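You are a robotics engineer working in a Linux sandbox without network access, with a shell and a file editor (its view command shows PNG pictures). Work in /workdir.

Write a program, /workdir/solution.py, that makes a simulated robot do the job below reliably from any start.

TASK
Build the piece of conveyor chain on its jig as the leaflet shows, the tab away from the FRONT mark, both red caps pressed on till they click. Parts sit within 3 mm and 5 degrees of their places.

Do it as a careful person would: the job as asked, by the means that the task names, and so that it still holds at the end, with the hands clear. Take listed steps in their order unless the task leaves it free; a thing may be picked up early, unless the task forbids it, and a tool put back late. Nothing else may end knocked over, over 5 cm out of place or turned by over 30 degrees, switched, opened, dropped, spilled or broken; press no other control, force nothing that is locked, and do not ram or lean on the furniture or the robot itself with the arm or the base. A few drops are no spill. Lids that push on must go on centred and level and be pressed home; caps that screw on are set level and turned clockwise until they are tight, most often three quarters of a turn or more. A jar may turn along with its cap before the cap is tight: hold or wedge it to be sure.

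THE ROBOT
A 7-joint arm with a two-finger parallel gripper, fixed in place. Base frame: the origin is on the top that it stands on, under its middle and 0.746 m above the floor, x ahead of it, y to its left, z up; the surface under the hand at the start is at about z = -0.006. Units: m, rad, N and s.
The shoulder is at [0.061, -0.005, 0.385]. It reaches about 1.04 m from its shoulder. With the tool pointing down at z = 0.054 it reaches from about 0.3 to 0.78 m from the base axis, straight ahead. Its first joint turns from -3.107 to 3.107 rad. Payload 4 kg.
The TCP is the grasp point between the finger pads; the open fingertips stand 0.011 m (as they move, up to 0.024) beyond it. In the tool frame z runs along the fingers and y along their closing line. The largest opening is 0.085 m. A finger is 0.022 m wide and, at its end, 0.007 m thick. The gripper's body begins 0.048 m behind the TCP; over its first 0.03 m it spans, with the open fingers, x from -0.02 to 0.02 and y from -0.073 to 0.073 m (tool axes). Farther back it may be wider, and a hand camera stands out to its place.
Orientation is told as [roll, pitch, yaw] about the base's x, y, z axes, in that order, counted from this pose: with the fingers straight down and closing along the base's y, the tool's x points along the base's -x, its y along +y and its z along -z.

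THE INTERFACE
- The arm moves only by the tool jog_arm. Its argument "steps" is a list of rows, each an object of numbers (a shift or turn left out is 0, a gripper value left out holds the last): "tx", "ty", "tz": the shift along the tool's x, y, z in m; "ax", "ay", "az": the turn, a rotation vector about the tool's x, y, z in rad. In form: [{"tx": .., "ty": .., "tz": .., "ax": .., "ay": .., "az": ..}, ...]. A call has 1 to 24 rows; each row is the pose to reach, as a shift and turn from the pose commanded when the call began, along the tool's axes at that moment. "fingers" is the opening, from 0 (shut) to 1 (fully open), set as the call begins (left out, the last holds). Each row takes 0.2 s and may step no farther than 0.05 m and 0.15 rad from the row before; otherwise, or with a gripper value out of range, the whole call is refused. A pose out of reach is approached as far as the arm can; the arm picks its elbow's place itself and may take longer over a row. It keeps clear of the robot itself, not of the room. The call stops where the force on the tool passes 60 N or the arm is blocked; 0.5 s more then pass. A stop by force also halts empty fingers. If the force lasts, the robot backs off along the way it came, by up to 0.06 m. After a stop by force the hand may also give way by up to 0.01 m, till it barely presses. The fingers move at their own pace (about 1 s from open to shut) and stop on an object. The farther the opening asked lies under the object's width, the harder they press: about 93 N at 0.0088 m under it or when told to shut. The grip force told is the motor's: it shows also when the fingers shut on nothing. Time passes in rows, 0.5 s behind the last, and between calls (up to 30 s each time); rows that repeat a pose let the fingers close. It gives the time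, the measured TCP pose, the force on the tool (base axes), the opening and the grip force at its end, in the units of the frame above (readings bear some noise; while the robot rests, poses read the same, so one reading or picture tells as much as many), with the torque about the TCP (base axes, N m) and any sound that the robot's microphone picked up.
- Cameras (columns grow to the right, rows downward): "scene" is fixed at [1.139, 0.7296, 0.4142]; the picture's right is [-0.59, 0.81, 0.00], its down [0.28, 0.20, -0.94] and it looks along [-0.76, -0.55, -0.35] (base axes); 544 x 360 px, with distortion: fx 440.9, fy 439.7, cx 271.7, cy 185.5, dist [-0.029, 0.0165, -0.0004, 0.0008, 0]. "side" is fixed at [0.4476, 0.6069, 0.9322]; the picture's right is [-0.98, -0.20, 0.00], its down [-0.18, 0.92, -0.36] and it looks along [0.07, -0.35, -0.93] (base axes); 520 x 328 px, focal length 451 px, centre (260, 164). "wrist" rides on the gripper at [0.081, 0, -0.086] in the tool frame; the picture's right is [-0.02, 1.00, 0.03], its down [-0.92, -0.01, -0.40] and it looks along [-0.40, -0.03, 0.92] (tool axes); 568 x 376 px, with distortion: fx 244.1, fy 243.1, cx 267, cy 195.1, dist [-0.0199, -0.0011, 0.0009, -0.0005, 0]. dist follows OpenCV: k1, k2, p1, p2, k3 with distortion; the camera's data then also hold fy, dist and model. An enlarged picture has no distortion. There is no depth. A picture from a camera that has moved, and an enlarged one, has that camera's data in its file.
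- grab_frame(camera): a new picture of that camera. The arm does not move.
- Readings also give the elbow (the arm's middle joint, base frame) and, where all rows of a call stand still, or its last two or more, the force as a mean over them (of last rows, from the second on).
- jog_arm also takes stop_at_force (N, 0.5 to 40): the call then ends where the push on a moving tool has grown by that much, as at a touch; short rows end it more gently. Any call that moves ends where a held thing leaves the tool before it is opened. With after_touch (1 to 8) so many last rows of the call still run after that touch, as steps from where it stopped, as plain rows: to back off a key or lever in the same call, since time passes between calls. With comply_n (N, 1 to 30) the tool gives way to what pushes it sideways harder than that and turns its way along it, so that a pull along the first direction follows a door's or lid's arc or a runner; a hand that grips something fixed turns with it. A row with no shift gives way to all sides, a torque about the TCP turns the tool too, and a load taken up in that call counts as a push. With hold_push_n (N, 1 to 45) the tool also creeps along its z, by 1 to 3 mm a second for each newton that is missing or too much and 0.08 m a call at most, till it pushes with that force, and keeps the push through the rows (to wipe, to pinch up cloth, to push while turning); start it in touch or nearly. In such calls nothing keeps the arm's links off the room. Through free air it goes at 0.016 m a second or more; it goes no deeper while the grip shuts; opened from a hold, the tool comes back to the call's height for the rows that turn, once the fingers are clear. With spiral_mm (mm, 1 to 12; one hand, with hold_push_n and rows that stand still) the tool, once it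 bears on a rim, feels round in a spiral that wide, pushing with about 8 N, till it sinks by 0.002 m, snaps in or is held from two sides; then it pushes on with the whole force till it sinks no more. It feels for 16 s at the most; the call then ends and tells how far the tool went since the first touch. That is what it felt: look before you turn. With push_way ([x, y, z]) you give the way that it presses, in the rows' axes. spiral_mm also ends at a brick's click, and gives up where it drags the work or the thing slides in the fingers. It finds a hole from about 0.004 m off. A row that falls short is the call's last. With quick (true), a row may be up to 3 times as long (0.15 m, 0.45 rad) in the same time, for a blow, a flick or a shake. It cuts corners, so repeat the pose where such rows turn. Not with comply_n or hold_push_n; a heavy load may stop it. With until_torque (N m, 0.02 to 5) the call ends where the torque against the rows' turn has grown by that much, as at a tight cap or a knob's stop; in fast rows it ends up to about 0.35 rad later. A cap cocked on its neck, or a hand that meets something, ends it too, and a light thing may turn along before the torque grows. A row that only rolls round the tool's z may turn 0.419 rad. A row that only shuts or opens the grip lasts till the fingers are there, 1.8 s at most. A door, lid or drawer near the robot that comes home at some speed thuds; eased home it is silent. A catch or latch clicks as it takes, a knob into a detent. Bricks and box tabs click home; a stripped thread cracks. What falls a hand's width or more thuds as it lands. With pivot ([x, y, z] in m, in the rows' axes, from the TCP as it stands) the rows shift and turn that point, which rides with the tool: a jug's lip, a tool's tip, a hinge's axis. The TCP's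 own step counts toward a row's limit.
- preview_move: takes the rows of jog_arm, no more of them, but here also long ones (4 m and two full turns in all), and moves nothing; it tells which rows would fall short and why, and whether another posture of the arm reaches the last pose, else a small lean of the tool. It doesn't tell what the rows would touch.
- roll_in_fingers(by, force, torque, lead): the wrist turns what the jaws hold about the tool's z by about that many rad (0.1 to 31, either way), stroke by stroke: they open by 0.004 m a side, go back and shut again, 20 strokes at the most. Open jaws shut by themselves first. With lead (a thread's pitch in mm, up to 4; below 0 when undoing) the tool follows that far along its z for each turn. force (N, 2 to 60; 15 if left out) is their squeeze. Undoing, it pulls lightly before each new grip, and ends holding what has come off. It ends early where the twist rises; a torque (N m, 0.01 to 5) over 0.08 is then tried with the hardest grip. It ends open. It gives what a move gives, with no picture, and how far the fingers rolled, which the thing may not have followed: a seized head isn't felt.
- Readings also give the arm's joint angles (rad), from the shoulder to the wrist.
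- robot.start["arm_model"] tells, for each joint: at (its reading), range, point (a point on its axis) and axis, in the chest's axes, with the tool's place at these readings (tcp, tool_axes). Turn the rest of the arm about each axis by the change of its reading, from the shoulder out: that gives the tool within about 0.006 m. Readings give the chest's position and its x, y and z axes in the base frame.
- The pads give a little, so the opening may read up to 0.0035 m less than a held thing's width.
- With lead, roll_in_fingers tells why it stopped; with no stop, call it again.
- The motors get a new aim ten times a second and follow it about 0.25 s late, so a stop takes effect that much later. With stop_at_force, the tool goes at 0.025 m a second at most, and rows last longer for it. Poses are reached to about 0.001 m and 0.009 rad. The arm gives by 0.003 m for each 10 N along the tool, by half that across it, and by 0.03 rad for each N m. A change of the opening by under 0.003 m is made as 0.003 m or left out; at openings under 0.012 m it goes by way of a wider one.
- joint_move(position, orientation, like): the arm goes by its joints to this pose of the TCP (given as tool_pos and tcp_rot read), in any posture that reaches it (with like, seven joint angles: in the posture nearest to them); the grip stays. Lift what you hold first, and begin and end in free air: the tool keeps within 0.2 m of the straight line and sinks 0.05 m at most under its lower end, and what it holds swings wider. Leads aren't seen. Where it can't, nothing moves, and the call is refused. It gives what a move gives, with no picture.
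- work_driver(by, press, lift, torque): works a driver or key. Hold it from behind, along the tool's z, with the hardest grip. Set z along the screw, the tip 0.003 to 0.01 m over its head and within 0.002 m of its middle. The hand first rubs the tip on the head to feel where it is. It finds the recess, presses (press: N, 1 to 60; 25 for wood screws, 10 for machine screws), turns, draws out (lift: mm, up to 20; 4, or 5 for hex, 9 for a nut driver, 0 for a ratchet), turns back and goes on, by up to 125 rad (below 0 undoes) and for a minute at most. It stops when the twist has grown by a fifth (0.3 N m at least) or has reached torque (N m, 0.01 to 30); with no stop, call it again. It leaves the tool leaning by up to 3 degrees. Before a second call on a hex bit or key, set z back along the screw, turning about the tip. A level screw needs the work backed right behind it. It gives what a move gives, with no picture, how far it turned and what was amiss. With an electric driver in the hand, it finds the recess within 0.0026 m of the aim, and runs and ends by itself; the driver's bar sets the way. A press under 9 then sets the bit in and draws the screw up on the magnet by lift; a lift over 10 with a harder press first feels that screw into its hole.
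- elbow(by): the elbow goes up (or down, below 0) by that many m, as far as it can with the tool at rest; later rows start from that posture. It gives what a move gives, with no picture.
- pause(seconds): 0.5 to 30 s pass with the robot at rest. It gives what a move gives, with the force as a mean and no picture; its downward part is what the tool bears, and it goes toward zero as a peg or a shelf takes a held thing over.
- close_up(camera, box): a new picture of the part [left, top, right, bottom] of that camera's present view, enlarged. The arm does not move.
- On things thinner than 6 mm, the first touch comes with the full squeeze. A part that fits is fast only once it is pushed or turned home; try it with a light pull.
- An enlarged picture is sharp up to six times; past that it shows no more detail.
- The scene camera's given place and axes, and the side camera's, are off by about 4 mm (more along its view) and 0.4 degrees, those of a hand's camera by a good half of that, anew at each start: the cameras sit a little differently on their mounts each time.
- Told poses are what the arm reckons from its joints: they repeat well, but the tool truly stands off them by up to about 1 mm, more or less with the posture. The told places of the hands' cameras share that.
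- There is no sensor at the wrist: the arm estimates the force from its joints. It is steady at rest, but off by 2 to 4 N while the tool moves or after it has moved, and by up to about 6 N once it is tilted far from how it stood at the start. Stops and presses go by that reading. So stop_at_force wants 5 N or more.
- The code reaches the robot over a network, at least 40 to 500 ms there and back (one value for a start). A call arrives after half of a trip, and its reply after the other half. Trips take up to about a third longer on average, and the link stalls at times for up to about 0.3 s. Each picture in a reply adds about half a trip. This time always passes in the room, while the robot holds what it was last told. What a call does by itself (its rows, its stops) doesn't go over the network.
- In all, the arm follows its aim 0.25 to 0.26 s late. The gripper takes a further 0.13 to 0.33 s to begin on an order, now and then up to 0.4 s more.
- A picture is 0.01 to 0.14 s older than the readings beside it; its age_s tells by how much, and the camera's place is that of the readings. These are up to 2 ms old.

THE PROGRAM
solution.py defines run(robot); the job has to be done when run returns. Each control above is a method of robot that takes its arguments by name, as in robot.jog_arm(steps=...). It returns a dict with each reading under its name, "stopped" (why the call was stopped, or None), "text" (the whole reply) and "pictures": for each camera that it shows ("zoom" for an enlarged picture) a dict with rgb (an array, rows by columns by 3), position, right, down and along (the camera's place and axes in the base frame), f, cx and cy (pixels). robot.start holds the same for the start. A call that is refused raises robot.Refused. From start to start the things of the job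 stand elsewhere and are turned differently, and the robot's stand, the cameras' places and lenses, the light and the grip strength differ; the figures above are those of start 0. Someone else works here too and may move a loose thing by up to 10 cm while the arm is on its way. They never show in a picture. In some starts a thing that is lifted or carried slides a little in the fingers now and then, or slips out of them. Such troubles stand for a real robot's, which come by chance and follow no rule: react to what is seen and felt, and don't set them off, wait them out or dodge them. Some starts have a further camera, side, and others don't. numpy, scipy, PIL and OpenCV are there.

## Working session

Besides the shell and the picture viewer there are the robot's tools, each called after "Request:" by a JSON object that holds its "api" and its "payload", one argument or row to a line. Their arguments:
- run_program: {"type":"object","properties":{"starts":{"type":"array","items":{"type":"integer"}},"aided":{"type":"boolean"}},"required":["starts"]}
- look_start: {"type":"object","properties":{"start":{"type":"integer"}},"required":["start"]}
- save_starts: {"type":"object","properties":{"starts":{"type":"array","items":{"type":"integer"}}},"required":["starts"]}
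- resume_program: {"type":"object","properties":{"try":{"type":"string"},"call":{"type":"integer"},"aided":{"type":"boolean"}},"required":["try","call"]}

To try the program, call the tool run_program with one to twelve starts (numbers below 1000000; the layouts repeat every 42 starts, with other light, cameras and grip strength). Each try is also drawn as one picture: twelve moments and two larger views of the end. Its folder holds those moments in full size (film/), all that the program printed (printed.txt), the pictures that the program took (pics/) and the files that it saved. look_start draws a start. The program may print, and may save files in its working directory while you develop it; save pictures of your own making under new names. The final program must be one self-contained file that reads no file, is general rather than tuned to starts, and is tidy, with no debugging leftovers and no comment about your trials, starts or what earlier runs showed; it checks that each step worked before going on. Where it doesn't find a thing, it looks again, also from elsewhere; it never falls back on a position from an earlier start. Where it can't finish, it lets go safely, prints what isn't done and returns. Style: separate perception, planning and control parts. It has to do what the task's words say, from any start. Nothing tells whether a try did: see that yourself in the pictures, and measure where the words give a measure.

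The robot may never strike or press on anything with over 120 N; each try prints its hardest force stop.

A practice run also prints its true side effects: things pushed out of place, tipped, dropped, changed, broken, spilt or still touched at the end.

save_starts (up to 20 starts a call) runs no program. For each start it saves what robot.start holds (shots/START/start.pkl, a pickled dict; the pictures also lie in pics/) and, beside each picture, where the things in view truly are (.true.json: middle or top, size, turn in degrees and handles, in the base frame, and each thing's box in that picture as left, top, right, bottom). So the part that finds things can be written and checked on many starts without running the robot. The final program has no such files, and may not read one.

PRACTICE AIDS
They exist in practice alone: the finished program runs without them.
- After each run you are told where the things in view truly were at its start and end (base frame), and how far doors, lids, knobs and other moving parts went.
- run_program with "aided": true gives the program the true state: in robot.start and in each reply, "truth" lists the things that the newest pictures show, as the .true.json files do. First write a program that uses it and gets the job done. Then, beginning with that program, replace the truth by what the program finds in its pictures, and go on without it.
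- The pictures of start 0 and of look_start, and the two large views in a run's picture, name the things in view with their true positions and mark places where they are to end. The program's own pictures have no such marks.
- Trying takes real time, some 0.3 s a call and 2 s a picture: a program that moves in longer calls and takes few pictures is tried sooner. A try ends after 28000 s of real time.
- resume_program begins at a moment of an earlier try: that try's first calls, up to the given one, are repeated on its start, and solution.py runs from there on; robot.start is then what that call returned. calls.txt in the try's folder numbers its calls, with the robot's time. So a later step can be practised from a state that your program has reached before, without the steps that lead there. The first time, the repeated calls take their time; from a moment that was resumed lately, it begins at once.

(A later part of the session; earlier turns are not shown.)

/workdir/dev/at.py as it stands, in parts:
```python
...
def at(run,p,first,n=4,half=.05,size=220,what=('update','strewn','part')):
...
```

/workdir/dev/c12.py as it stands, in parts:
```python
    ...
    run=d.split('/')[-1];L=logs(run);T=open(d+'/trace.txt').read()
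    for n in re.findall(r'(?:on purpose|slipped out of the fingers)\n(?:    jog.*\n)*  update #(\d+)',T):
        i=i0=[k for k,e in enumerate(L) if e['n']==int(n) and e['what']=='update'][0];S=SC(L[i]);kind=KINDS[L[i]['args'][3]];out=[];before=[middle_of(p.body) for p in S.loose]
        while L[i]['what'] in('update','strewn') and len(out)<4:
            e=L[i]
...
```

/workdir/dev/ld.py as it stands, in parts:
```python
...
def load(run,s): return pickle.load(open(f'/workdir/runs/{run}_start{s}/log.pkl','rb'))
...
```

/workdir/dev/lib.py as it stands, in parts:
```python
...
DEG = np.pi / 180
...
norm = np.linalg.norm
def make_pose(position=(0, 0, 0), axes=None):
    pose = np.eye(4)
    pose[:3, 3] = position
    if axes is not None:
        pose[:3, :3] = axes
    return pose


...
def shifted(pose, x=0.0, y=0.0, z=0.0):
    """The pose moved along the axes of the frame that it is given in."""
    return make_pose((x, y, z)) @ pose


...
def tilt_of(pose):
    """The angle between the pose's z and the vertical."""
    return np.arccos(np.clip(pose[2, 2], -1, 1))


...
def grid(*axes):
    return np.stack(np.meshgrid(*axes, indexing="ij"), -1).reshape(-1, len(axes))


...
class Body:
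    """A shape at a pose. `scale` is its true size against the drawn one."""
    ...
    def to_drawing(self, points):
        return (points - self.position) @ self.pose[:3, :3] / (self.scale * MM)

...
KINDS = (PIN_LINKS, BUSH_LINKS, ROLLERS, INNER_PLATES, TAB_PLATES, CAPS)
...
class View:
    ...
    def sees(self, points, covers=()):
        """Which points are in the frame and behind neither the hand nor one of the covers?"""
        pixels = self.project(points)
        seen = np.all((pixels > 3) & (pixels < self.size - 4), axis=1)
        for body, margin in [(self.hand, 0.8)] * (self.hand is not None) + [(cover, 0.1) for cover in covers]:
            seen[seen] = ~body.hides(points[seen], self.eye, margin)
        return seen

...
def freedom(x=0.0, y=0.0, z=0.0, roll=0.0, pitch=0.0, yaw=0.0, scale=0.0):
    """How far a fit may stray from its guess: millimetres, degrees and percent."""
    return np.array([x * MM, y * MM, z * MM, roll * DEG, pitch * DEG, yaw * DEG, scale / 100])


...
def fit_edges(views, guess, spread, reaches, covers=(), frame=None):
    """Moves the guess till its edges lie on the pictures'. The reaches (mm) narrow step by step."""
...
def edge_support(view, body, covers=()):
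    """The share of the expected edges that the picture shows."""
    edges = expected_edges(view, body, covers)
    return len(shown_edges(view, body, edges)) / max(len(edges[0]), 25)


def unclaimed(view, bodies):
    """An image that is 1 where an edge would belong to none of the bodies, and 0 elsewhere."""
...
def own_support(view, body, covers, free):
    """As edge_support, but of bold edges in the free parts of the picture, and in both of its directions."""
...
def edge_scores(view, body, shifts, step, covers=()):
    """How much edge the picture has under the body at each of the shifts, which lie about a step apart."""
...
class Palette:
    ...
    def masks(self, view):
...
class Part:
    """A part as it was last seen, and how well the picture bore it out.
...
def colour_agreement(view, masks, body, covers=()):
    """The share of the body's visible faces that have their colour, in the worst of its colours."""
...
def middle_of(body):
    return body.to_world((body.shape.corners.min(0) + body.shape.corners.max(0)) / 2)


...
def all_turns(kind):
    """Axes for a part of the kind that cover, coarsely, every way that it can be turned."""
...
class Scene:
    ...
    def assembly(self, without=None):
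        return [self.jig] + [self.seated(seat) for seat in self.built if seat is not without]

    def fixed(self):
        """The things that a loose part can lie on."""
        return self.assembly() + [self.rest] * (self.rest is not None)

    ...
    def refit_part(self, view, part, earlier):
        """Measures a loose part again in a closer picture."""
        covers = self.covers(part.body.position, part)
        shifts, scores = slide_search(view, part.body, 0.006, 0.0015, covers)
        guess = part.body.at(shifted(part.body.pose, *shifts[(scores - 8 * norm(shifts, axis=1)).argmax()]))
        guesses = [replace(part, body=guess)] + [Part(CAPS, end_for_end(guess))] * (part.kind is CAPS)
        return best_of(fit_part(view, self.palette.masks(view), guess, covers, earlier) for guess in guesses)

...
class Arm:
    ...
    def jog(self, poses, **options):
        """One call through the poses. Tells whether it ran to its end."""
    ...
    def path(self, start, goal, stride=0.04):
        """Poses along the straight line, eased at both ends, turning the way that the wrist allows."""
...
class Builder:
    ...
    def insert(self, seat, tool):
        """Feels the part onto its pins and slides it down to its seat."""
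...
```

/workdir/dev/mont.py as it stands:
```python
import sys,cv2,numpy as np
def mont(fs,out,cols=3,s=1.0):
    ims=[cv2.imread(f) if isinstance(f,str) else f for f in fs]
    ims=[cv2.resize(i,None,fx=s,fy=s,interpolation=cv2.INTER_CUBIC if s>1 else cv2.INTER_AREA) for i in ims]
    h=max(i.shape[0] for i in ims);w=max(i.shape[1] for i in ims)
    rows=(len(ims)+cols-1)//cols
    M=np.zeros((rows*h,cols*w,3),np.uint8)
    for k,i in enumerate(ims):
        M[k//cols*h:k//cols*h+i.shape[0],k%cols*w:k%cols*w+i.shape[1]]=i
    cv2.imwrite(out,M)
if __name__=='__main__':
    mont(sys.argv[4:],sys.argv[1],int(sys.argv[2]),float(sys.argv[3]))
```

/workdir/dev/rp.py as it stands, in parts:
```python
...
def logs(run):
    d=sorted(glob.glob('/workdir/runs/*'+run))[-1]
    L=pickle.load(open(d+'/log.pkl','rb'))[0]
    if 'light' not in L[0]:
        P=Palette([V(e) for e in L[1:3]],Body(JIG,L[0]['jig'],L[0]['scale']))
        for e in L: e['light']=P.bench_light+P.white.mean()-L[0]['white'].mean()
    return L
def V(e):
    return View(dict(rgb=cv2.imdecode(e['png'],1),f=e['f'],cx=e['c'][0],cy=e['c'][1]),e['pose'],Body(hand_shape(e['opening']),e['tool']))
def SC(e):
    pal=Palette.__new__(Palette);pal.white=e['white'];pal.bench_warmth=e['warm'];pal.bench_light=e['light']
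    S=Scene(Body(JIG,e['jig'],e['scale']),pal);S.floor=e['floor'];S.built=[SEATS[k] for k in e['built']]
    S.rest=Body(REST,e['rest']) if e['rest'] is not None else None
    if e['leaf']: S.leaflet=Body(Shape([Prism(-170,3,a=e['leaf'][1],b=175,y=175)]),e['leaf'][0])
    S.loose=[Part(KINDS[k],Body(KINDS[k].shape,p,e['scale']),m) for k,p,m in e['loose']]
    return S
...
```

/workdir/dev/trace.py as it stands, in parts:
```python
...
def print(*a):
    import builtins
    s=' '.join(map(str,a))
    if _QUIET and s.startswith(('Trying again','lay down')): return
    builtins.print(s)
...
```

Request:
{"api": "run_program", "payload": {
  "starts": [8,13,17,19,42,43,45,46,47,48]
}}

```text
start 8: the program ran to its end; ended at 1574 s after 459 calls; force stops 0; side effects: none; picture: runs/019_start8/film.png
truly, at the start (base frame, m): pin link middle [0.438, 0.082, 0.02], turned -152.0 degrees; bush link middle [0.26, 0.033, 0.008], turned -1.0 degrees; inner link plate middle [0.707, 0.036, 0.011], turned 0.0 degrees; bush link middle [0.259, 0.239, 0.008], turned -143.0 degrees; inner link plate middle [0.716, 0.098, 0.011], turned 179.0 degrees; chain roller middle [0.351, 0.213, 0.004], turned -165.0 degrees; chain roller middle [0.513, 0.066, 0.004], turned -54.0 degrees; chain roller middle [0.588, 0.055, 0.004], turned -122.0 degrees; chain roller middle [0.538, 0.28, 0.004], turned 5.0 degrees; tab plate middle [0.774, 0.252, 0.005], turned -138.0 degrees; pin cap middle [0.46, -0.041, 0.002], turned -81.0 degrees; pin cap middle [0.511, -0.029, 0.002], turned 29.0 degrees; link plate rest middle [0.714, 0.101, 0.001], turned -1.0 degrees
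truly, at the end (base frame, m): pin link middle [0.464, 0.158, 0.042], turned -179.0 degrees; bush link middle [0.514, 0.159, 0.038], turned 2.0 degrees; inner link plate middle [0.707, 0.036, 0.011], turned 0.0 degrees; bush link middle [0.413, 0.156, 0.038], turned -178.0 degrees; inner link plate middle [0.716, 0.098, 0.011], turned 179.0 degrees; chain roller middle [0.439, 0.157, 0.038], turned -133.0 degrees; chain roller middle [0.389, 0.156, 0.038], turned -25.0 degrees; chain roller middle [0.489, 0.159, 0.038], turned -112.0 degrees; chain roller middle [0.441, 0.333, 0.01], turned 167.0 degrees; tab plate middle [0.774, 0.252, 0.005], turned -138.0 degrees; pin cap middle [0.46, -0.041, 0.002], turned -81.0 degrees; pin cap middle [0.511, -0.029, 0.002], turned 29.0 degrees; link plate rest middle [0.714, 0.101, 0.001], turned -1.0 degrees
Stopped because no loose roller is to be seen. Not fitted: roller, inner plate, inner plate, tab plate, cap, cap.
real 3603 s

start 13: the program ran to its end; ended at 2549 s after 465 calls; force stops 0; side effects: none; picture: runs/019_start13/film.png
truly, at the start (base frame, m): pin link middle [0.167, 0.749, 0.026], turned -175.0 degrees; bush link middle [0.327, 0.662, 0.014], turned -88.0 degrees; inner link plate middle [-0.123, 0.484, 0.018], turned 71.0 degrees; bush link middle [0.456, 0.546, 0.014], turned -129.0 degrees; inner link plate middle [-0.072, 0.447, 0.018], turned -128.0 degrees; chain roller middle [0.286, 0.551, 0.01], turned -130.0 degrees; chain roller middle [0.191, 0.636, 0.01], turned 114.0 degrees; chain roller middle [0.018, 0.487, 0.01], turned 124.0 degrees; chain roller middle [0.236, 0.451, 0.01], turned 44.0 degrees; tab plate middle [0.093, 0.433, 0.029], turned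 -119.0 degrees; pin cap middle [0.118, 0.56, 0.008], turned 92.0 degrees; pin cap middle [-0.014, 0.554, 0.008], turned 77.0 degrees; leaflet middle [0.332, 0.266, 0.128], turned -134.0 degrees
truly, at the end (base frame, m): pin link middle [0.091, 0.561, 0.031], turned 105.0 degrees; bush link middle [0.327, 0.662, 0.014], turned -88.0 degrees; inner link plate middle [-0.123, 0.484, 0.018], turned 71.0 degrees; bush link middle [0.456, 0.546, 0.014], turned -129.0 degrees; inner link plate middle [-0.072, 0.447, 0.018], turned -128.0 degrees; chain roller middle [0.286, 0.551, 0.01], turned -130.0 degrees; chain roller middle [0.191, 0.636, 0.01], turned 114.0 degrees; chain roller middle [0.018, 0.487, 0.01], turned 124.0 degrees; chain roller middle [0.236, 0.451, 0.01], turned 44.0 degrees; tab plate middle [0.093, 0.433, 0.029], turned -119.0 degrees; pin cap middle [0.08, 0.561, 0.008], turned 98.0 degrees; pin cap middle [-0.014, 0.554, 0.008], turned 77.0 degrees; leaflet middle [0.332, 0.266, 0.128], turned -134.0 degrees; link plate rest middle [-0.071, 0.444, 0.007], turned -122.0 degrees
Stopped because no loose pin link is to be seen. Not fitted: pin link, bush link, bush link, roller, roller, roller, roller, inner plate, inner plate, tab plate, cap, cap.
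real 5767 s

start 17: the program ran to its end; ended at 1737 s after 672 calls; force stops 0; side effects: none; picture: runs/019_start17/film.png
truly, at the start (base frame, m): pin link middle [0.614, -0.01, 0.022], turned -114.0 degrees; bush link middle [0.741, 0.04, 0.011], turned -130.0 degrees; inner link plate middle [0.33, 0.026, 0.014], turned -18.0 degrees; bush link middle [0.802, -0.184, 0.011], turned 18.0 degrees; inner link plate middle [0.304, -0.022, 0.014], turned -14.0 degrees; chain roller middle [0.492, 0.052, 0.007], turned 80.0 degrees; chain roller middle [0.718, -0.038, 0.007], turned 32.0 degrees; chain roller middle [0.374, -0.186, 0.007], turned 95.0 degrees; chain roller middle [0.429, -0.039, 0.007], turned 71.0 degrees; tab plate middle [0.302, -0.231, 0.008], turned -161.0 degrees; pin cap middle [0.537, -0.017, 0.005], turned 45.0 degrees; pin cap middle [0.551, 0.03, 0.005], turned -83.0 degrees; leaflet middle [0.503, -0.395, 0.124], turned -176.0 degrees; link plate rest middle [0.299, -0.027, 0.005], turned 153.0 degrees
truly, at the end (base frame, m): pin link middle [0.532, -0.098, 0.043], turned -177.0 degrees; bush link middle [0.58, -0.095, 0.04], turned -177.0 degrees; inner link plate middle [0.58, -0.095, 0.051], turned 3.0 degrees; bush link middle [0.484, -0.1, 0.04], turned -177.0 degrees; inner link plate middle [0.484, -0.101, 0.051], turned 3.0 degrees; chain roller middle [0.556, -0.097, 0.04], turned 56.0 degrees; chain roller middle [0.46, -0.102, 0.04], turned -160.0 degrees; chain roller middle [0.508, -0.099, 0.04], turned 99.0 degrees; chain roller middle [0.604, -0.094, 0.04], turned 74.0 degrees; tab plate middle [0.532, -0.102, 0.065], turned -177.0 degrees; pin cap middle [0.556, -0.096, 0.066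], turned 171.0 degrees; pin cap middle [0.508, -0.099, 0.066], turned -104.0 degrees; leaflet middle [0.503, -0.395, 0.124], turned -176.0 degrees; link plate rest middle [0.298, -0.028, 0.005], turned 153.0 degrees
The chain is built.
real 3584 s

start 19: the program ran to its end; ended at 1379 s after 626 calls; force stops 0; side effects: none; picture: runs/019_start19/film.png
truly, at the start (base frame, m): pin link middle [0.317, 0.369, 0.018], turned -71.0 degrees; bush link middle [0.284, 0.197, 0.007], turned -145.0 degrees; inner link plate middle [0.379, 0.555, 0.011], turned -102.0 degrees; bush link middle [0.357, 0.07, 0.007], turned 51.0 degrees; inner link plate middle [0.317, 0.572, 0.011], turned 98.0 degrees; chain roller middle [0.406, 0.306, 0.002], turned 176.0 degrees; chain roller middle [0.175, 0.589, 0.002], turned 103.0 degrees; chain roller middle [0.344, 0.476, 0.002], turned -66.0 degrees; chain roller middle [0.321, 0.267, 0.002], turned 93.0 degrees; tab plate middle [0.47, 0.592, 0.004], turned -119.0 degrees; pin cap middle [0.422, 0.425, 0.001], turned -169.0 degrees; pin cap middle [0.422, 0.479, 0.001], turned 4.0 degrees
truly, at the end (base frame, m): pin link middle [0.229, 0.414, 0.04], turned -96.0 degrees; bush link middle [0.225, 0.365, 0.036], turned -96.0 degrees; inner link plate middle [0.379, 0.555, 0.011], turned -102.0 degrees; bush link middle [0.235, 0.463, 0.036], turned 83.0 degrees; inner link plate middle [0.299, 0.426, -0.006], turned 81.0 degrees; chain roller middle [0.238, 0.488, 0.036], turned -151.0 degrees; chain roller middle [0.231, 0.439, 0.036], turned 95.0 degrees; chain roller middle [0.222, 0.34, 0.036], turned -72.0 degrees; chain roller middle [0.227, 0.389, 0.036], turned 56.0 degrees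; tab plate middle [0.47, 0.592, 0.004], turned -119.0 degrees; pin cap middle [0.422, 0.425, 0.001], turned -169.0 degrees; pin cap middle [0.422, 0.479, 0.001], turned 4.0 degrees; link plate rest middle [0.315, 0.573, 0.001], turned 74.0 degrees; leaflet middle [-0.061, 0.537, 0.125], turned 79.0 degrees
Stopped because the fingers met something beside the inner plate. Not fitted: inner plate, inner plate, tab plate, cap, cap.
real 2870 s

start 42: the program ran to its end; ended at 3635 s after 924 calls; force stops 0; side effects: none; picture: runs/019_start42/film.png
truly, at the start (base frame, m): pin link middle [0.743, 0.2, 0.021], turned -159.0 degrees; bush link middle [0.743, 0.328, 0.009], turned 51.0 degrees; inner link plate middle [0.256, 0.378, 0.012], turned 169.0 degrees; bush link middle [0.631, 0.298, 0.009], turned 57.0 degrees; inner link plate middle [0.242, 0.317, 0.012], turned -29.0 degrees; chain roller middle [0.325, 0.451, 0.005], turned 121.0 degrees; chain roller middle [0.453, 0.185, 0.005], turned -78.0 degrees; chain roller middle [0.583, 0.459, 0.005], turned 146.0 degrees; chain roller middle [0.378, 0.162, 0.005], turned 40.0 degrees; tab plate middle [0.562, 0.193, 0.006], turned 29.0 degrees; pin cap middle [0.534, 0.323, 0.003], turned -174.0 degrees; pin cap middle [0.476, 0.424, 0.003], turned 123.0 degrees; leaflet middle [0.428, -0.008, 0.124], turned -174.0 degrees
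truly, at the end (base frame, m): pin link middle [0.472, 0.264, 0.043], turned 178.0 degrees; bush link middle [0.421, 0.265, 0.04], turned -1.0 degrees; inner link plate middle [0.256, 0.378, 0.012], turned 169.0 degrees; bush link middle [0.523, 0.262, 0.04], turned -1.0 degrees; inner link plate middle [0.242, 0.317, 0.012], turned -29.0 degrees; chain roller middle [0.498, 0.263, 0.039], turned 74.0 degrees; chain roller middle [0.448, 0.101, 0.011], turned -78.0 degrees; chain roller middle [0.446, 0.264, 0.039], turned 145.0 degrees; chain roller middle [0.549, 0.262, 0.039], turned 38.0 degrees; tab plate middle [0.562, 0.193, 0.006], turned 29.0 degrees; pin cap middle [0.534, 0.323, 0.003], turned -174.0 degrees; pin cap middle [0.476, 0.424, 0.003], turned 123.0 degrees; leaflet middle [0.428, -0.01, 0.124], turned -174.0 degrees; link plate rest middle [0.235, 0.315, 0.002], turned 160.0 degrees
Stopped because no loose roller is to be seen. Not fitted: roller, inner plate, inner plate, tab plate, cap, cap.
real 6479 s

start 43: the program ran to its end; ended at 1264 s after 556 calls; force stops 0; side effects: none; picture: runs/019_start43/film.png
truly, at the start (base frame, m): pin link middle [0.756, -0.193, 0.026], turned -107.0 degrees; bush link middle [0.635, -0.288, 0.015], turned 70.0 degrees; inner link plate middle [0.473, 0.235, 0.018], turned 127.0 degrees; bush link middle [0.569, -0.223, 0.015], turned -27.0 degrees; inner link plate middle [0.424, 0.207, 0.018], turned 106.0 degrees; chain roller middle [0.736, -0.075, 0.01], turned 14.0 degrees; chain roller middle [0.622, 0.045, 0.01], turned 117.0 degrees; chain roller middle [0.557, 0.093, 0.01], turned 171.0 degrees; chain roller middle [0.815, -0.055, 0.01], turned 31.0 degrees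; tab plate middle [0.677, 0.095, 0.012], turned 57.0 degrees; pin cap middle [0.779, 0.005, 0.008], turned 44.0 degrees; pin cap middle [0.625, 0.164, 0.008], turned 67.0 degrees; link plate rest middle [0.417, 0.206, 0.008], turned 116.0 degrees
truly, at the end (base frame, m): pin link middle [0.542, -0.049, 0.049], turned -42.0 degrees; bush link middle [0.504, -0.014, 0.045], turned 138.0 degrees; inner link plate middle [0.504, -0.015, 0.058], turned 139.0 degrees; bush link middle [0.58, -0.083, 0.045], turned -42.0 degrees; inner link plate middle [0.581, -0.083, 0.058], turned 138.0 degrees; chain roller middle [0.485, 0.002, 0.045], turned 167.0 degrees; chain roller middle [0.6, -0.1, 0.045], turned 105.0 degrees; chain roller middle [0.561, -0.066, 0.045], turned 131.0 degrees; chain roller middle [0.523, -0.031, 0.045], turned 20.0 degrees; tab plate middle [0.539, -0.052, 0.072], turned 138.0 degrees; pin cap middle [0.523, -0.031, 0.073], turned 76.0 degrees; pin cap middle [0.561, -0.066, 0.073], turned -7.0 degrees; leaflet middle [0.338, -0.243, 0.143], turned 134.0 degrees; link plate rest middle [0.419, 0.207, 0.008], turned 116.0 degrees
The chain is built.
real 3120 s

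start 45: the program ran to its end; ended at 768 s after 313 calls; force stops 0; side effects: none; picture: runs/019_start45/film.png
truly, at the start (base frame, m): pin link middle [0.636, 0.264, 0.017], turned -113.0 degrees; bush link middle [0.547, 0.167, 0.006], turned 127.0 degrees; inner link plate middle [0.189, 0.344, 0.01], turned 15.0 degrees; bush link middle [0.617, 0.408, 0.006], turned -97.0 degrees; inner link plate middle [0.204, 0.292, 0.01], turned 175.0 degrees; chain roller middle [0.275, 0.169, 0.002], turned 169.0 degrees; chain roller middle [0.736, 0.252, 0.002], turned 124.0 degrees; chain roller middle [0.428, 0.196, 0.002], turned -113.0 degrees; chain roller middle [0.369, 0.401, 0.002], turned 37.0 degrees; tab plate middle [0.244, 0.495, 0.003], turned 42.0 degrees; pin cap middle [0.535, 0.447, 0.0], turned -173.0 degrees; pin cap middle [0.432, 0.459, 0.0], turned -178.0 degrees; leaflet middle [0.458, -0.021, 0.134], turned -179.0 degrees
truly, at the end (base frame, m): pin link middle [0.421, 0.273, 0.039], turned 176.0 degrees; bush link middle [0.472, 0.27, 0.036], turned -4.0 degrees; inner link plate middle [0.189, 0.344, 0.01], turned 15.0 degrees; bush link middle [0.371, 0.276, 0.036], turned -4.0 degrees; inner link plate middle [0.437, 0.273, 0.068], turned 176.0 degrees; chain roller middle [0.396, 0.275, 0.036], turned -165.0 degrees; chain roller middle [0.347, 0.278, 0.036], turned 120.0 degrees; chain roller middle [0.497, 0.268, 0.036], turned -121.0 degrees; chain roller middle [0.447, 0.271, 0.036], turned 4.0 degrees; tab plate middle [0.244, 0.495, 0.003], turned 42.0 degrees; pin cap middle [0.535, 0.447, 0.0], turned -173.0 degrees; pin cap middle [0.432, 0.459, 0.0], turned -178.0 degrees; leaflet middle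 [0.458, -0.021, 0.134], turned -179.0 degrees; link plate rest middle [0.206, 0.282, 0.0], turned -166.0 degrees
d
    self.install(seat, lost_at)
    ~~~~~~~~~~~~^^^^^^^^^^^^^^^
  File "solution.py", line 2144, in <lambda>
    old=getattr(cls,name);setattr(cls,name,lambda self,*a,**k:f(old,self,*a,**k))
                                                              ~^^^^^^^^^^^^^^^^^
  File "solution.py", line 2194, in _
    return old(self,seat,*a)
  File "solution.py", line 2081, in install
    self.review()
    ~~~~~~~~~~~^^
  File "solution.py", line 2051, in review
    self.inspect(seat)
    ~~~~~~~~~~~~^^^^^^
  File "solution.py", line 2029, in inspect
    self.reject(seat, best_of(fits), "does not sit right")
    ~~~~~~~~~~~^^^^^^^^^^^^^^^^^^^^^^^^^^^^^^^^^^^^^^^^^^^
  File "solution.py", line 2033, in reject
    self.scene.loose += [part] * (part.merit > GOOD_MERIT)
                        ~~~~~~~^~~~~~~~~~~~~~~~~~~~~~~~~~~
TypeError: can't multiply sequence by non-int of type 'numpy.bool'

real 1466 s

start 46: the program ran to its end; ended at 2314 s after 893 calls; force stops 0; side effects: none; picture: runs/019_start46/film.png
truly, at the start (base frame, m): pin link middle [0.345, 0.162, 0.024], turned 6.0 degrees; bush link middle [0.51, 0.017, 0.013], turned 170.0 degrees; inner link plate middle [0.716, 0.225, 0.016], turned 23.0 degrees; bush link middle [0.394, -0.03, 0.013], turned 132.0 degrees; inner link plate middle [0.683, 0.283, 0.016], turned 31.0 degrees; chain roller middle [0.486, 0.336, 0.009], turned -49.0 degrees; chain roller middle [0.443, 0.24, 0.009], turned -136.0 degrees; chain roller middle [0.63, 0.147, 0.009], turned -6.0 degrees; chain roller middle [0.706, 0.069, 0.009], turned -41.0 degrees; tab plate middle [0.708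, 0.358, 0.016], turned 10.0 degrees; pin cap middle [0.416, 0.022, 0.007], turned 58.0 degrees; pin cap middle [0.566, 0.139, 0.007], turned 73.0 degrees
truly, at the end (base frame, m): pin link middle [0.5, 0.17, 0.045], turned 39.0 degrees; bush link middle [0.463, 0.139, 0.042], turned 39.0 degrees; inner link plate middle [0.538, 0.199, 0.054], turned -142.0 degrees; bush link middle [0.538, 0.2, 0.042], turned -142.0 degrees; inner link plate middle [0.463, 0.139, 0.054], turned -141.0 degrees; chain roller middle [0.519, 0.184, 0.042], turned -40.0 degrees; chain roller middle [0.444, 0.124, 0.042], turned -168.0 degrees; chain roller middle [0.482, 0.154, 0.042], turned 142.0 degrees; chain roller middle [0.558, 0.215, 0.042], turned -32.0 degrees; tab plate middle [0.538, 0.028, 0.001], turned 61.0 degrees; pin cap middle [0.424, 0.008, 0.007], turned 54.0 degrees; pin cap middle [0.549, 0.148, 0.007], turned 63.0 degrees; link plate rest middle [0.679, 0.283, 0.007], turned 29.0 degrees; leaflet middle [0.324, 0.456, 0.136], turned 28.0 degrees
Stopped because the tab plate has to be laid down first. Not fitted: tab plate, cap, cap.
real 4698 s

start 47: the program ran to its end; ended at 1258 s after 378 calls; force stops 0; side effects: none; picture: runs/019_start47/film.png
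truly, at the start (base frame, m): pin link middle [0.157, 0.628, 0.022], turned 26.0 degrees; bush link middle [0.128, 0.284, 0.011], turned -56.0 degrees; inner link plate middle [0.386, 0.775, 0.016], turned -92.0 degrees; bush link middle [0.163, 0.473, 0.011], turned 49.0 degrees; inner link plate middle [0.324, 0.77, 0.016], turned -101.0 degrees; chain roller middle [0.183, 0.364, 0.007], turned 4.0 degrees; chain roller middle [0.408, 0.328, 0.007], turned 166.0 degrees; chain roller middle [0.314, 0.468, 0.007], turned 163.0 degrees; chain roller middle [0.429, 0.448, 0.007], turned 148.0 degrees; tab plate middle [0.464, 0.593, 0.009], turned 50.0 degrees; pin cap middle [0.361, 0.57, 0.005], turned 121.0 degrees; pin cap middle [0.474, 0.633, 0.005], turned 21.0 degrees
truly, at the end (base frame, m): pin link middle [0.25, 0.519, 0.043], turned 84.0 degrees; bush link middle [0.255, 0.567, 0.04], turned -96.0 degrees; inner link plate middle [0.386, 0.775, 0.016], turned -92.0 degrees; bush link middle [0.244, 0.471, 0.04], turned 84.0 degrees; inner link plate middle [0.324, 0.77, 0.016], turned -101.0 degrees; chain roller middle [0.247, 0.495, 0.04], turned -3.0 degrees; chain roller middle [0.283, 0.565, 0.025], turned -96.0 degrees; chain roller middle [0.242, 0.447, 0.04], turned 157.0 degrees; chain roller middle [0.253, 0.543, 0.04], turned 141.0 degrees; tab plate middle [0.464, 0.593, 0.009], turned 50.0 degrees; pin cap middle [0.361, 0.57, 0.005], turned 121.0 degrees; pin cap middle [0.474, 0.633, 0.005], turned 21.0 degrees; leaflet middle [-0.035, 0.642, 0.133], turned 76.0 degrees; link plate rest middle [0.323, 0.773, 0.005], turned 90.0 degrees
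Stopped because no loose roller is to be seen. Not fitted: roller, inner plate, inner plate, tab plate, cap, cap.
real 2803 s

start 48: the program ran to its end; ended at 2631 s after 817 calls; force stops 0; side effects: none; picture: runs/019_start48/film.png
truly, at the start (base frame, m): pin link middle [0.368, 0.071, 0.023], turned 97.0 degrees; bush link middle [0.273, 0.067, 0.011], turned 82.0 degrees; inner link plate middle [0.738, 0.171, 0.015], turned 57.0 degrees; bush link middle [0.425, -0.205, 0.011], turned 2.0 degrees; inner link plate middle [0.691, 0.211, 0.015], turned 52.0 degrees; chain roller middle [0.512, -0.077, 0.007], turned -48.0 degrees; chain roller middle [0.719, 0.028, 0.007], turned 107.0 degrees; chain roller middle [0.651, 0.107, 0.007], turned 121.0 degrees; chain roller middle [0.514, 0.0, 0.007], turned 15.0 degrees; tab plate middle [0.7, 0.28, 0.015], turned -145.0 degrees; pin cap middle [0.596, 0.017, 0.005], turned -87.0 degrees; pin cap middle [0.756, 0.051, 0.005], turned 67.0 degrees; leaflet middle [0.421, 0.398, 0.135], turned 34.0 degrees
truly, at the end (base frame, m): pin link middle [0.531, 0.101, 0.046], turned 39.0 degrees; bush link middle [0.49, 0.069, 0.043], turned 38.0 degrees; inner link plate middle [0.572, 0.133, 0.055], turned -142.0 degrees; bush link middle [0.572, 0.133, 0.043], turned 38.0 degrees; inner link plate middle [0.493, 0.072, 0.069], turned 35.0 degrees; chain roller middle [0.473, 0.056, 0.063], turned -132.0 degrees; chain roller middle [0.552, 0.117, 0.042], turned 99.0 degrees; chain roller middle [0.511, 0.084, 0.042], turned 100.0 degrees; chain roller middle [0.593, 0.149, 0.042], turned 93.0 degrees; tab plate middle [0.529, 0.107, 0.077], turned 38.0 degrees; pin cap middle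 [0.542, -0.066, 0.005], turned -137.0 degrees; pin cap middle [0.756, 0.051, 0.005], turned 67.0 degrees; link plate rest middle [0.685, 0.212, 0.005], turned 49.0 degrees; leaflet middle [0.421, 0.399, 0.135], turned 34.0 degrees
d
    self.install(seat, lost_at)
    ~~~~~~~~~~~~^^^^^^^^^^^^^^^
  File "solution.py", line 2144, in <lambda>
    old=getattr(cls,name);setattr(cls,name,lambda self,*a,**k:f(old,self,*a,**k))
                                                              ~^^^^^^^^^^^^^^^^^
  File "solution.py", line 2194, in _
    return old(self,seat,*a)
  File "solution.py", line 2081, in install
    self.review()
    ~~~~~~~~~~~^^
  File "solution.py", line 2051, in review
    self.inspect(seat)
    ~~~~~~~~~~~~^^^^^^
  File "solution.py", line 2029, in inspect
    self.reject(seat, best_of(fits), "does not sit right")
    ~~~~~~~~~~~^^^^^^^^^^^^^^^^^^^^^^^^^^^^^^^^^^^^^^^^^^^
  File "solution.py", line 2033, in reject
    self.scene.loose += [part] * (part.merit > GOOD_MERIT)
                        ~~~~~~~^~~~~~~~~~~~~~~~~~~~~~~~~~~
TypeError: can't multiply sequence by non-int of type 'numpy.bool'

real 5174 s
```

```bash
cd /workdir && python3 dev/summ.py 019 | cut -c1-220; cat dev/rp.py dev/at.py dev/show.py
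```

```text
## 019_start13
  pin link 0 : g10#5 DROP[-14,-17,85] 3vx2 !is no longer w 3vx5 !arm did not ge 3vx2 !arm did not ge 3vx14 g53#57 !did not close  3vx8 
## 019_start17
  pin link 0 : g0#5 DROP[-67,-65,61] 3v g61#15 in 
  bush link -50 : g0#21 DROP[-63,-10,98] 3v g31#28 !has to be laid lay g0#34 in 
  bush link 50 : g25#40 DROP[-79,41,93] g0#46 in 
  roller -25 : g0#58 DROP[-24,-4,96] 3vx2 
  roller 75 : g0#76 DROP[31,-8,98] g0#84 in 
  inner plate -50 : g5#90 DROP[-32,-10,87] nudge !can't get at nudge !can't get at nudge !can't get at nudge !can't get at 3v nudge !can't get at g0#135 in 
  inner plate 50 : g5#141 !slipped out of g10#148 DROP[133,-47,68] g0#156 in 
## 019_start19
  bush link 50 : g0#17 DROP[46,-2,100] 3v g7#24 !jams on its wa lay g0#32 in 
  roller -25 : g0#44 DROP[-31,-5,95] 3v g0#58 in 
  roller 75 : g0#70 DROP[74,-1,96] g0#78 in 
  inner plate -50 : g0#84 DROP[34,-27,87] nudge !can't get at g0#100 !met something  g0#108 !met something  g0#116 !met something  g0#124 !met something  g0#132 !met something  g0#140 !met something  g0#148 !met somethin
## 019_start42
  bush link -50 : g0#11 DROP[-82,-12,99] g0#17 in 
  roller -75 : !is no longer w g0#36 DROP[-65,10,91] 3vx15 g0#74 in 
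  roller -25 : 3vx12 g0#107 DROP[100,-129,65] 3vx8 g0#129 in 
  roller 25 : 3vx12 g0#162 DROP[21,-6,95] 3vx9 
## 019_start43
  bush link -50 : g0#11 DROP[-76,33,93] g0#17 in 
  roller -25 : g0#35 DROP[33,-60,84] g0#43 in 
  roller 25 : g0#49 DROP[12,-8,94] 3vx5 g10#71 in 
  roller 75 : g36#82 DROP[-206,-70,104] g10#91 in 
  inner plate 50 : g0#103 DROP[56,-5,86] g0#111 in 
  cap 25 : g5#129 DROP[1,-29,92] g20#135 in 
## 019_start45
  pin link 0 : g0#5 DROP[-1,-0,91] 3v g0#10 in 
  bush link -50 : g0#16 DROP[-77,33,93] 3v g53#23 in 
  roller -75 : g0#35 DROP[-54,26,76] g0#42 in 
  inner plate -50 : g0#66 DROP[-14,-1,87] 3v 
## 019_start46
  pin link 0 : g0#5 DROP[-0,0,90] 3vx9 
  bush link -50 : g0#32 DROP[-65,-47,86] g45#38 in 
  bush link 50 : g0#44 DROP[-112,-55,102] g0#50 !arm did not ge lay !arm did not ge g0#60 in 
  roller -75 : g0#66 DROP[-59,20,84] 3v g0#75 in 
  roller -25 : g0#81 DROP[5,-27,91] g0#88 in 
  inner plate -50 : g0#106 DROP[129,-18,86] 3v g8#116 in 
  inner plate 50 : g0#122 DROP[74,-14,85] !arm did not ge g0#136 in 
  tab plate 0 : g11#142 DROP[4,5,98] g0#149 !has to be laid lay g0#157 !has to be laid lay !is no longer w g0#171 !has to be laid lay g0#179 !has to be laid lay !is no longer w g0#193 !has to be laid lay g0#201 !has to b
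## 019_start47
  pin link 0 : g0#5 DROP[5,6,88] 3vx2 g15#11 !has to be laid lay g0#15 in 
  bush link -50 : g0#21 DROP[-52,20,102] 3v g61#28 !arm did not ge lay g0#34 in 
  roller 75 : g0#64 DROP[52,-17,93] 3vx8 
## 019_start48
  bush link -50 : g15#11 DROP[-50,0,100] 3v 
  bush link 50 : g0#19 DROP[-208,-141,81] g0#25 in 
  roller -75 : g0#31 DROP[-75,-1,95] 3vx7 g0#55 in 
  roller -25 : 3vx5 g0#75 DROP[-18,-4,96] 3vx3 g0#91 in 
  roller 25 : g37#99 DROP[1,16,102] 3vx7 g0#120 !can't be made  lay 3vx4 g0#144 !can't be made  lay g0#153 in 
  inner plate 50 : g0#172 DROP[149,-45,70] nudge !can't get at 3v g10#187 in 
  cap -25 : g0#199 DROP[-10,-59,62] g25#205 !has to be laid lay 
## 019_start8
  pin link 0 : g0#5 DROP[-27,-73,52] g0#9 in 
  bush link -50 : !is no longer w g0#20 DROP[-78,31,90] 3v g61#28 in 
  bush link 50 : g31#34 DROP[-103,-70,88] g0#40 in 
  roller 25 : g0#59 DROP[33,17,93] 3vx10 g0#84 in 
from ld import *
import lib
def logs(run):
    d=sorted(glob.glob('/workdir/runs/*'+run))[-1]
    L=pickle.load(open(d+'/log.pkl','rb'))[0]
    if 'light' not in L[0]:
        P=Palette([V(e) for e in L[1:3]],Body(JIG,L[0]['jig'],L[0]['scale']))
        for e in L: e['light']=P.bench_light+P.white.mean()-L[0]['white'].mean()
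    return L
def V(e):
    return View(dict(rgb=cv2.imdecode(e['png'],1),f=e['f'],cx=e['c'][0],cy=e['c'][1]),e['pose'],Body(hand_shape(e['opening']),e['tool']))
def SC(e):
    pal=Palette.__new__(Palette);pal.white=e['white'];pal.bench_warmth=e['warm'];pal.bench_light=e['light']
    S=Scene(Body(JIG,e['jig'],e['scale']),pal);S.floor=e['floor'];S.built=[SEATS[k] for k in e['built']]
    S.rest=Body(REST,e['rest']) if e['rest'] is not None else None
    if e['leaf']: S.leaflet=Body(Shape([Prism(-170,3,a=e['leaf'][1],b=175,y=175)]),e['leaf'][0])
    S.loose=[Part(KINDS[k],Body(KINDS[k].shape,p,e['scale']),m) for k,p,m in e['loose']]
    return S
RUNS=sorted(x.split('/')[-1] for x in glob.glob('/workdir/runs/01[56]_*'))
from rp import *
def at(run,p,first,n=4,half=.05,size=220,what=('update','strewn','part')):
    ims=[];p=np.array(p,float)
    for i,e in enumerate(logs(run)):
        if e['n']<first or e['what'] not in what: continue
        v=V(e)
        if not v.sees(p[None]+grid((-.02,.02),(-.02,.02),[0])).all(): continue
        c=v.project(p);k=size/2/(half/v.pixel_size(p))
        im=cv2.warpAffine(v.rgb[:,:,::-1],np.array([[k,0,size/2-k*c[0]],[0,k,size/2-k*c[1]]]),(size,size),flags=cv2.INTER_CUBIC)
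        cv2.putText(im,'%s L%d %s'%(run[4:],i,e['what']),(2,12),0,.42,(255,255,255),1);ims.append(im)
        if len(ims)==n: break
    return ims+[np.zeros((size,size,3),np.uint8)]*(n-len(ims))
import sys,pickle,cv2,glob
from mont import mont
d=sorted(glob.glob('/workdir/runs/*'+sys.argv[1]))[-1]
L,I=pickle.load(open(d+'/log.pkl','rb'));ks=[]
for a in sys.argv[2:]:
    ks+=list(range(int(a.split('-')[0]),min(int(a.split('-')[-1])+1,len(I))))
ims=[cv2.imdecode(I[k],1) for k in ks]
if len(ims)>6 and any(i.shape[1]==300 for i in ims): mont([cv2.resize(i,(300,300*i.shape[0]//i.shape[1]),interpolation=cv2.INTER_AREA) for i in ims],'/workdir/pics/a.png',6 if len(ims)>12 else 4,.85 if len(ims)>12 else 1)
else: mont(ims,'/workdir/pics/a.png',3 if len(ims)!=4 else 2)
```

```bash
cd /workdir/dev && cat > /tmp/v1.py <<'EOF'
import sys;sys.path.insert(0,'/workdir/dev')
from at import *
from mont import mont
ims=at('019_start8',(0.441,0.333,0.01),60,6)+at('019_start42',(0.448,0.101,0.011),37,6)+at('019_start47',(0.283,0.565,0.025),65,6)+at('019_start13',(0.091,0.561,0.031),6,6,.07)
mont(ims,'/workdir/pics/a.png',6)
EOF
python3 /tmp/v1.py; grep -n -A14 "NUDGE" ../runs/019_start19/trace.txt | cut -c1-200 | head -50;  tail -12 ../runs/019_start19/trace.txt | cut -c1-200
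```

```text
148:  NUDGE
149-    jog t=819 {'fingers': 0.0} lag [-0.3, -0.3, 0.1] F [-0.0, 0.0, -0.0] open 0.0   
150-    jog t=822 {} lag [0.0, -0.1, -0.2] F [-1.0, -1.0, 0.0] open 0.0   
151-    jog t=825 {'stop_at_force': 7} lag [-0.6, 0.0, 4.9] F [2.0, 2.0, -1.0] open 0.0 stopped in row 10: the force on the tool changed by as much as was ask  
152-    jog t=826 {'stop_at_force': 7} lag [-0.2, 0.5, 4.8] F [2.0, 2.0, -2.0] open 0.0 stopped in row 4: the force on the tool changed by as much as was aske  
153-    jog t=829 {'stop_at_force': 22} lag [-0.6, 0.1, -0.2] F [1.0, 2.0, -1.0] open 0.0   
154-  RECOVER <run_path>.Trouble: the fingers can't get at the inner plate
155-  update #93 32s inner plate i0.98 i0.89 t0.96 c0.93 c0.93
156-  update #94 23s  i0.98 i0.89 t0.96 c0.93 c0.93
157-  jig #95 0.67 [0.1, -0.2, -0.2] [0.0, 0.0, 0.1]
158-  seated #96 0.81 [-0.1, 0.3, -1.2] [-0.3, -0.2, -0.0]
159-  seated #97 0.71 [-0.5, 0.0, -0.4] [-0.3, -0.3, -0.0]
160-  seated #98 0.73 [-0.2, 0.5, -0.9] [-1.0, -0.1, -0.0]
161-  seated #99 0.85 [0.2, -0.2, -0.2] [-0.1, 0.4, 0.0]
162-  pregrasp #100 0.94 [-0.1, 0.6, 0.4] [0.0, 0.0, -0.2]
  RECOVER <run_path>.Trouble: the fingers met something beside the inner plate
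  update #197 21s inner plate i0.98 i0.95 t0.96 c0.96 c0.96
  update #198 11s  i0.98 i0.95 t0.96 c0.96 c0.96
  jig #199 0.72 [0.1, 0.0, -0.0] [0.0, 0.0, 0.0]
  seated #200 0.83 [0.1, 0.3, -0.3] [-0.1, 0.9, -0.0]
  seated #201 0.83 [-0.3, -0.1, -0.2] [-0.1, 0.3, 0.0]
  seated #202 0.87 [0.0, 0.4, -0.3] [-1.6, 0.8, -0.0]
  seated #203 0.92 [0.4, -0.2, -0.2] [1.3, 1.2, 0.0]
  pregrasp #204 0.93 [0.5, -0.2, -0.2] [0.0, 0.0, -0.1]
  grasp at [0.301, 0.425, 0.016] lean 0 twist -2.8 w 29.8 open 36 held [0.0, 0.0, 23.5] 
    jog t=1371 {'stop_at_force': 8} lag [0.8, 0.3, 5.2] F [3.0, -1.0, -1.0] open 35.5 stopped in row 15: the force on the tool changed by as much as was ask  
  RECOVER <run_path>.Trouble: the fingers met something beside the inner plate
```

View /workdir/pics/a.png

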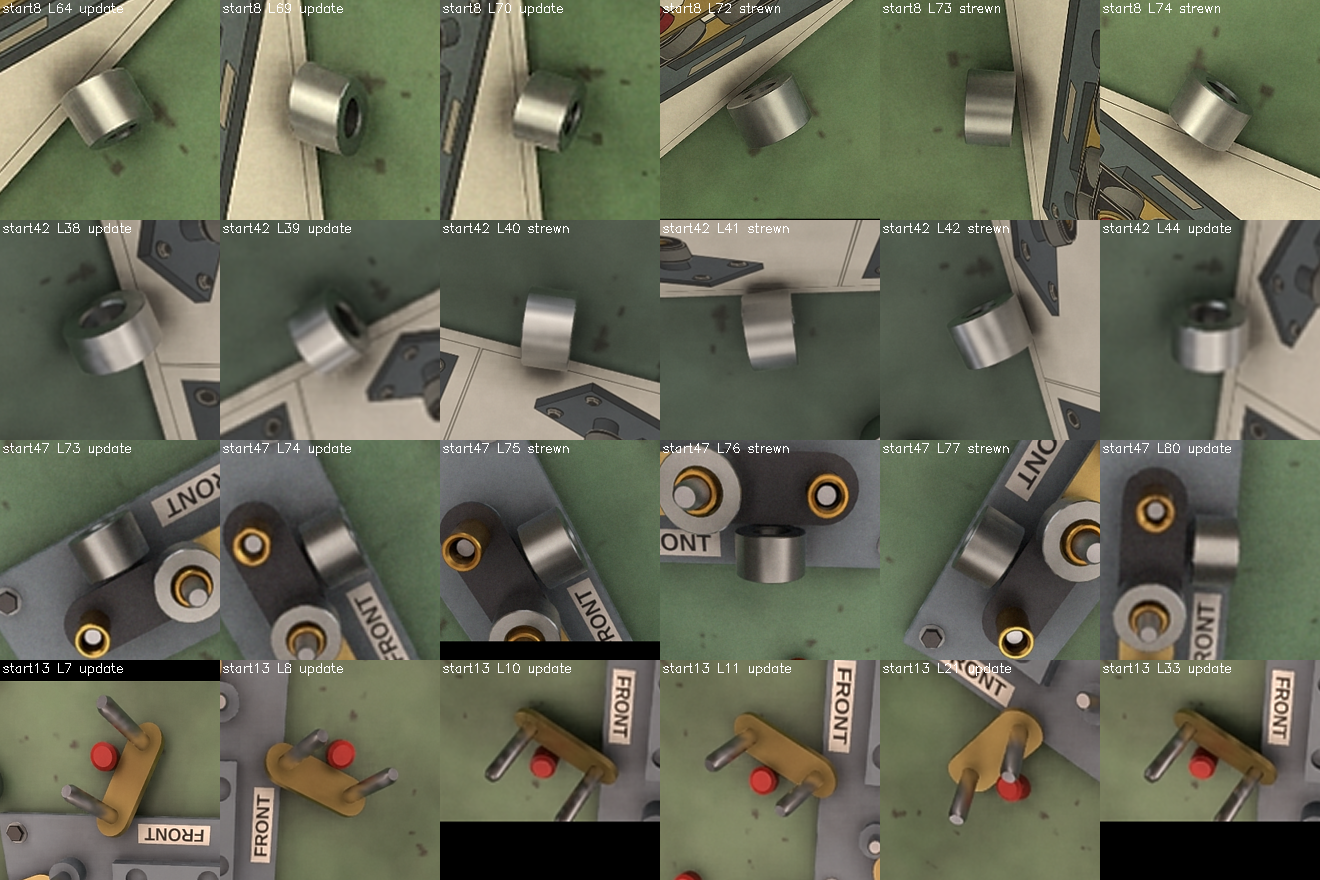

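```bash
cd /workdir/dev && cat > gt.py <<'EOF'
# ground truth for dropped parts: (run, kind, pose, log indices that show it)
from rp import *
import re,sys
cv2.setNumThreads(1)
MAN={'019_start8':(60,2,(0.441,0.333,0.01)),'019_start42':(37,2,(0.448,0.101,0.011)),'019_start47':(65,2,(0.283,0.565,0.025)),'019_start13':(6,0,(0.091,0.561,0.031))}
def brute(L,idx,kind,p):
    S=SC(L[idx[0]]);views=[V(L[i]) for i in idx[:6]];cov=S.assembly();T=[]
    for ax in all_turns(kind):
        b=Body(kind.shape,make_pose(axes=ax),S.jig.scale);c=b.corners;b=b.at(shifted(b.pose,*(p-(c.min(0)+c.max(0))/2)))
        sh=grid(*[np.arange(-2,3)*.002]*3);sc=sum(edge_scores(v,b,sh,.002,cov) for v in views[:4]);T.append((sc.max(),b.at(shifted(b.pose,*sh[sc.argmax()]))))
    T.sort(key=lambda t:-t[0]);F=[fit_edges(views,b,freedom(6,6,6,15,15,15),(3,2,1.5,1,.6),cov,make_pose(middle_of(b))) for _,b in T[:10]]
    return max(F,key=lambda b:sum(edge_support(v,b,cov) for v in views))
G=[]
for d in sorted(glob.glob('/workdir/runs/01[89]_*'))+sorted(glob.glob('/workdir/runs/02*')):
    run=d.split('/')[-1];L=logs(run);T=open(d+'/trace.txt').read()
    for m in re.finditer(r'(?:on purpose|slipped out of the fingers)\n(?:    jog.*\n)*  update #(\d+)',T):
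        n=int(m[1]);i0=[k for k,e in enumerate(L) if e['n']==n and e['what']=='update'][0];kind=KINDS[L[i0]['args'][3]];S=SC(L[i0])
        j=next((k for k in range(i0,len(L)) if L[k]['what']=='part'),None)
        if j is None: continue
        b=Body(kind.shape,L[j]['guess'],S.jig.scale)
        if any(norm(middle_of(b)-middle_of(p.body))<.005 for p in S.loose): continue
        r=SC(L[j]).refit_part(V(L[j]),Part(kind,b),[])
        if r.merit<.6 or j+1>=len(L) or L[j+1]['what'] not in('held','part') and r.merit<.8: continue
        G.append((run,KINDS.index(kind),r.body.pose,[k for k in range(i0,j) if L[k]['what'] in('update','strewn')]))
    if run in MAN:
        n,k,p=MAN[run];p=np.array(p);idx=[i for i,e in enumerate(L) if e['n']>=n and e['what'] in('update','strewn')][:30]
        b=brute(L,[i for i in idx if V(L[i]).sees(p[None]+grid((-.03,.03),(-.03,.03),[0])).all()],KINDS[k],p);G.append((run,k,b.pose,idx))
pickle.dump(G,open('/tmp/gt.pkl','wb'));print(len(G))
EOF
time python3 gt.py; cat > c16.py <<'EOF'
from rp import *
G=pickle.load(open('/tmp/gt.pkl','rb'));C={}
for g,(run,k,pose,idx) in enumerate(G):
    L=C.get(run) or C.setdefault(run,logs(run));out=[]
    for i in idx:
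        S=SC(L[i]);v=V(L[i]);b=Body(KINDS[k].shape,pose,S.jig.scale);cov=S.assembly()
        if v.sees(b.corners).mean()<.9: continue
        b=fit_edges([v],b,freedom(1,1,1,2,2,2),(2,1,.6),cov,make_pose(middle_of(b)));m=S.palette.masks(v)
        out.append('%2d/%2d/%2d'%(99*edge_support(v,b,cov),99*colour_agreement(v,m,b,cov),99*own_support(v,b,cov,unclaimed(v,S.fixed()))))
        if len(out)==4: break
    if any(int(o[:2])<72 or int(o[3:5])<55 or int(o[6:])<55 for o in out): print(g,run[1:].replace('_start','s'),KINDS[k].name[:5],'t%d'%(tilt_of(pose)/DEG),S.jig.to_drawing(middle_of(b)).round().astype(int).tolist(),*out)
EOF
python3 c16.py
```

```text
52
1 18s19 bush  t106 [80, -56, 11] 78/90/74 70/57/65 94/78/98 73/92/86
2 18s42 pin l t101 [-18, -92, 9] 68/64/60 70/71/60 72/95/64 75/58/69
8 18s44 inner t14 [51, -4, 63] 35/85/19 30/67/ 4 38/79/ 4 45/75/28
11 18s8 rolle t90 [-213, 111, 16] 77/49/58 70/49/63
13 18s8 rolle t0 [91, -34, 22] 78/99/82 70/99/70
14 18s9 bush  t105 [-17, 102, 11] 70/89/67 73/85/66 68/87/66 69/99/64
19 19s17 bush  t105 [-49, -78, 11] 69/85/62 77/59/59 84/86/81 83/93/79
21 19s17 rolle t0 [62, -101, 10] 91/99/90 70/99/67
22 19s17 inner t1 [-46, -77, -1] 10/26/ 2  6/33/ 0  6/28/ 0  5/33/ 0
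24 19s17 inner t3 [145, -58, -1] 72/99/65 70/99/62
26 19s19 rolle t2 [-26, 0, 44] 64/99/79 78/99/94 85/99/99 82/99/49
27 19s19 rolle t0 [144, 53, 11] 79/99/78 70/99/65
30 19s42 rolle t85 [21, 163, 19] 45/49/37 64/49/41 55/49/46 45/16/46
33 19s43 rolle t0 [-293, -22, 11] 92/99/92 64/99/62
36 19s45 bush  t105 [-56, 153, 11] 62/81/60 77/75/77 87/81/86 92/74/90
40 19s46 rolle t0 [-35, 176, 10] 91/99/91 61/99/59 69/99/66 77/99/74
41 19s46 rolle t0 [14, -89, 11] 81/99/81 70/99/70
43 19s47 pin l t101 [7, -70, 9] 65/95/58 74/99/66 85/60/75 78/53/60
44 19s47 bush  t105 [-6, 99, 11] 64/86/58 72/67/75 88/89/83 87/92/83
45 19s47 rolle t89 [51, -29, 27] 84/49/80 81/49/63 64/49/52 72/ 0/66
47 19s48 rolle t0 [-26, 0, 44] 74/99/93 83/99/93 90/99/99 69/99/70
49 19s8 bush  t105 [-53, 131, 12] 68/70/60 94/72/89 82/96/74 86/90/76
51 19s8 rolle t90 [-18, 174, 16] 79/49/73 81/49/72 80/49/79 72/66/53
real	0m37.833s
user	0m37.436s
sys	0m0.469s
```

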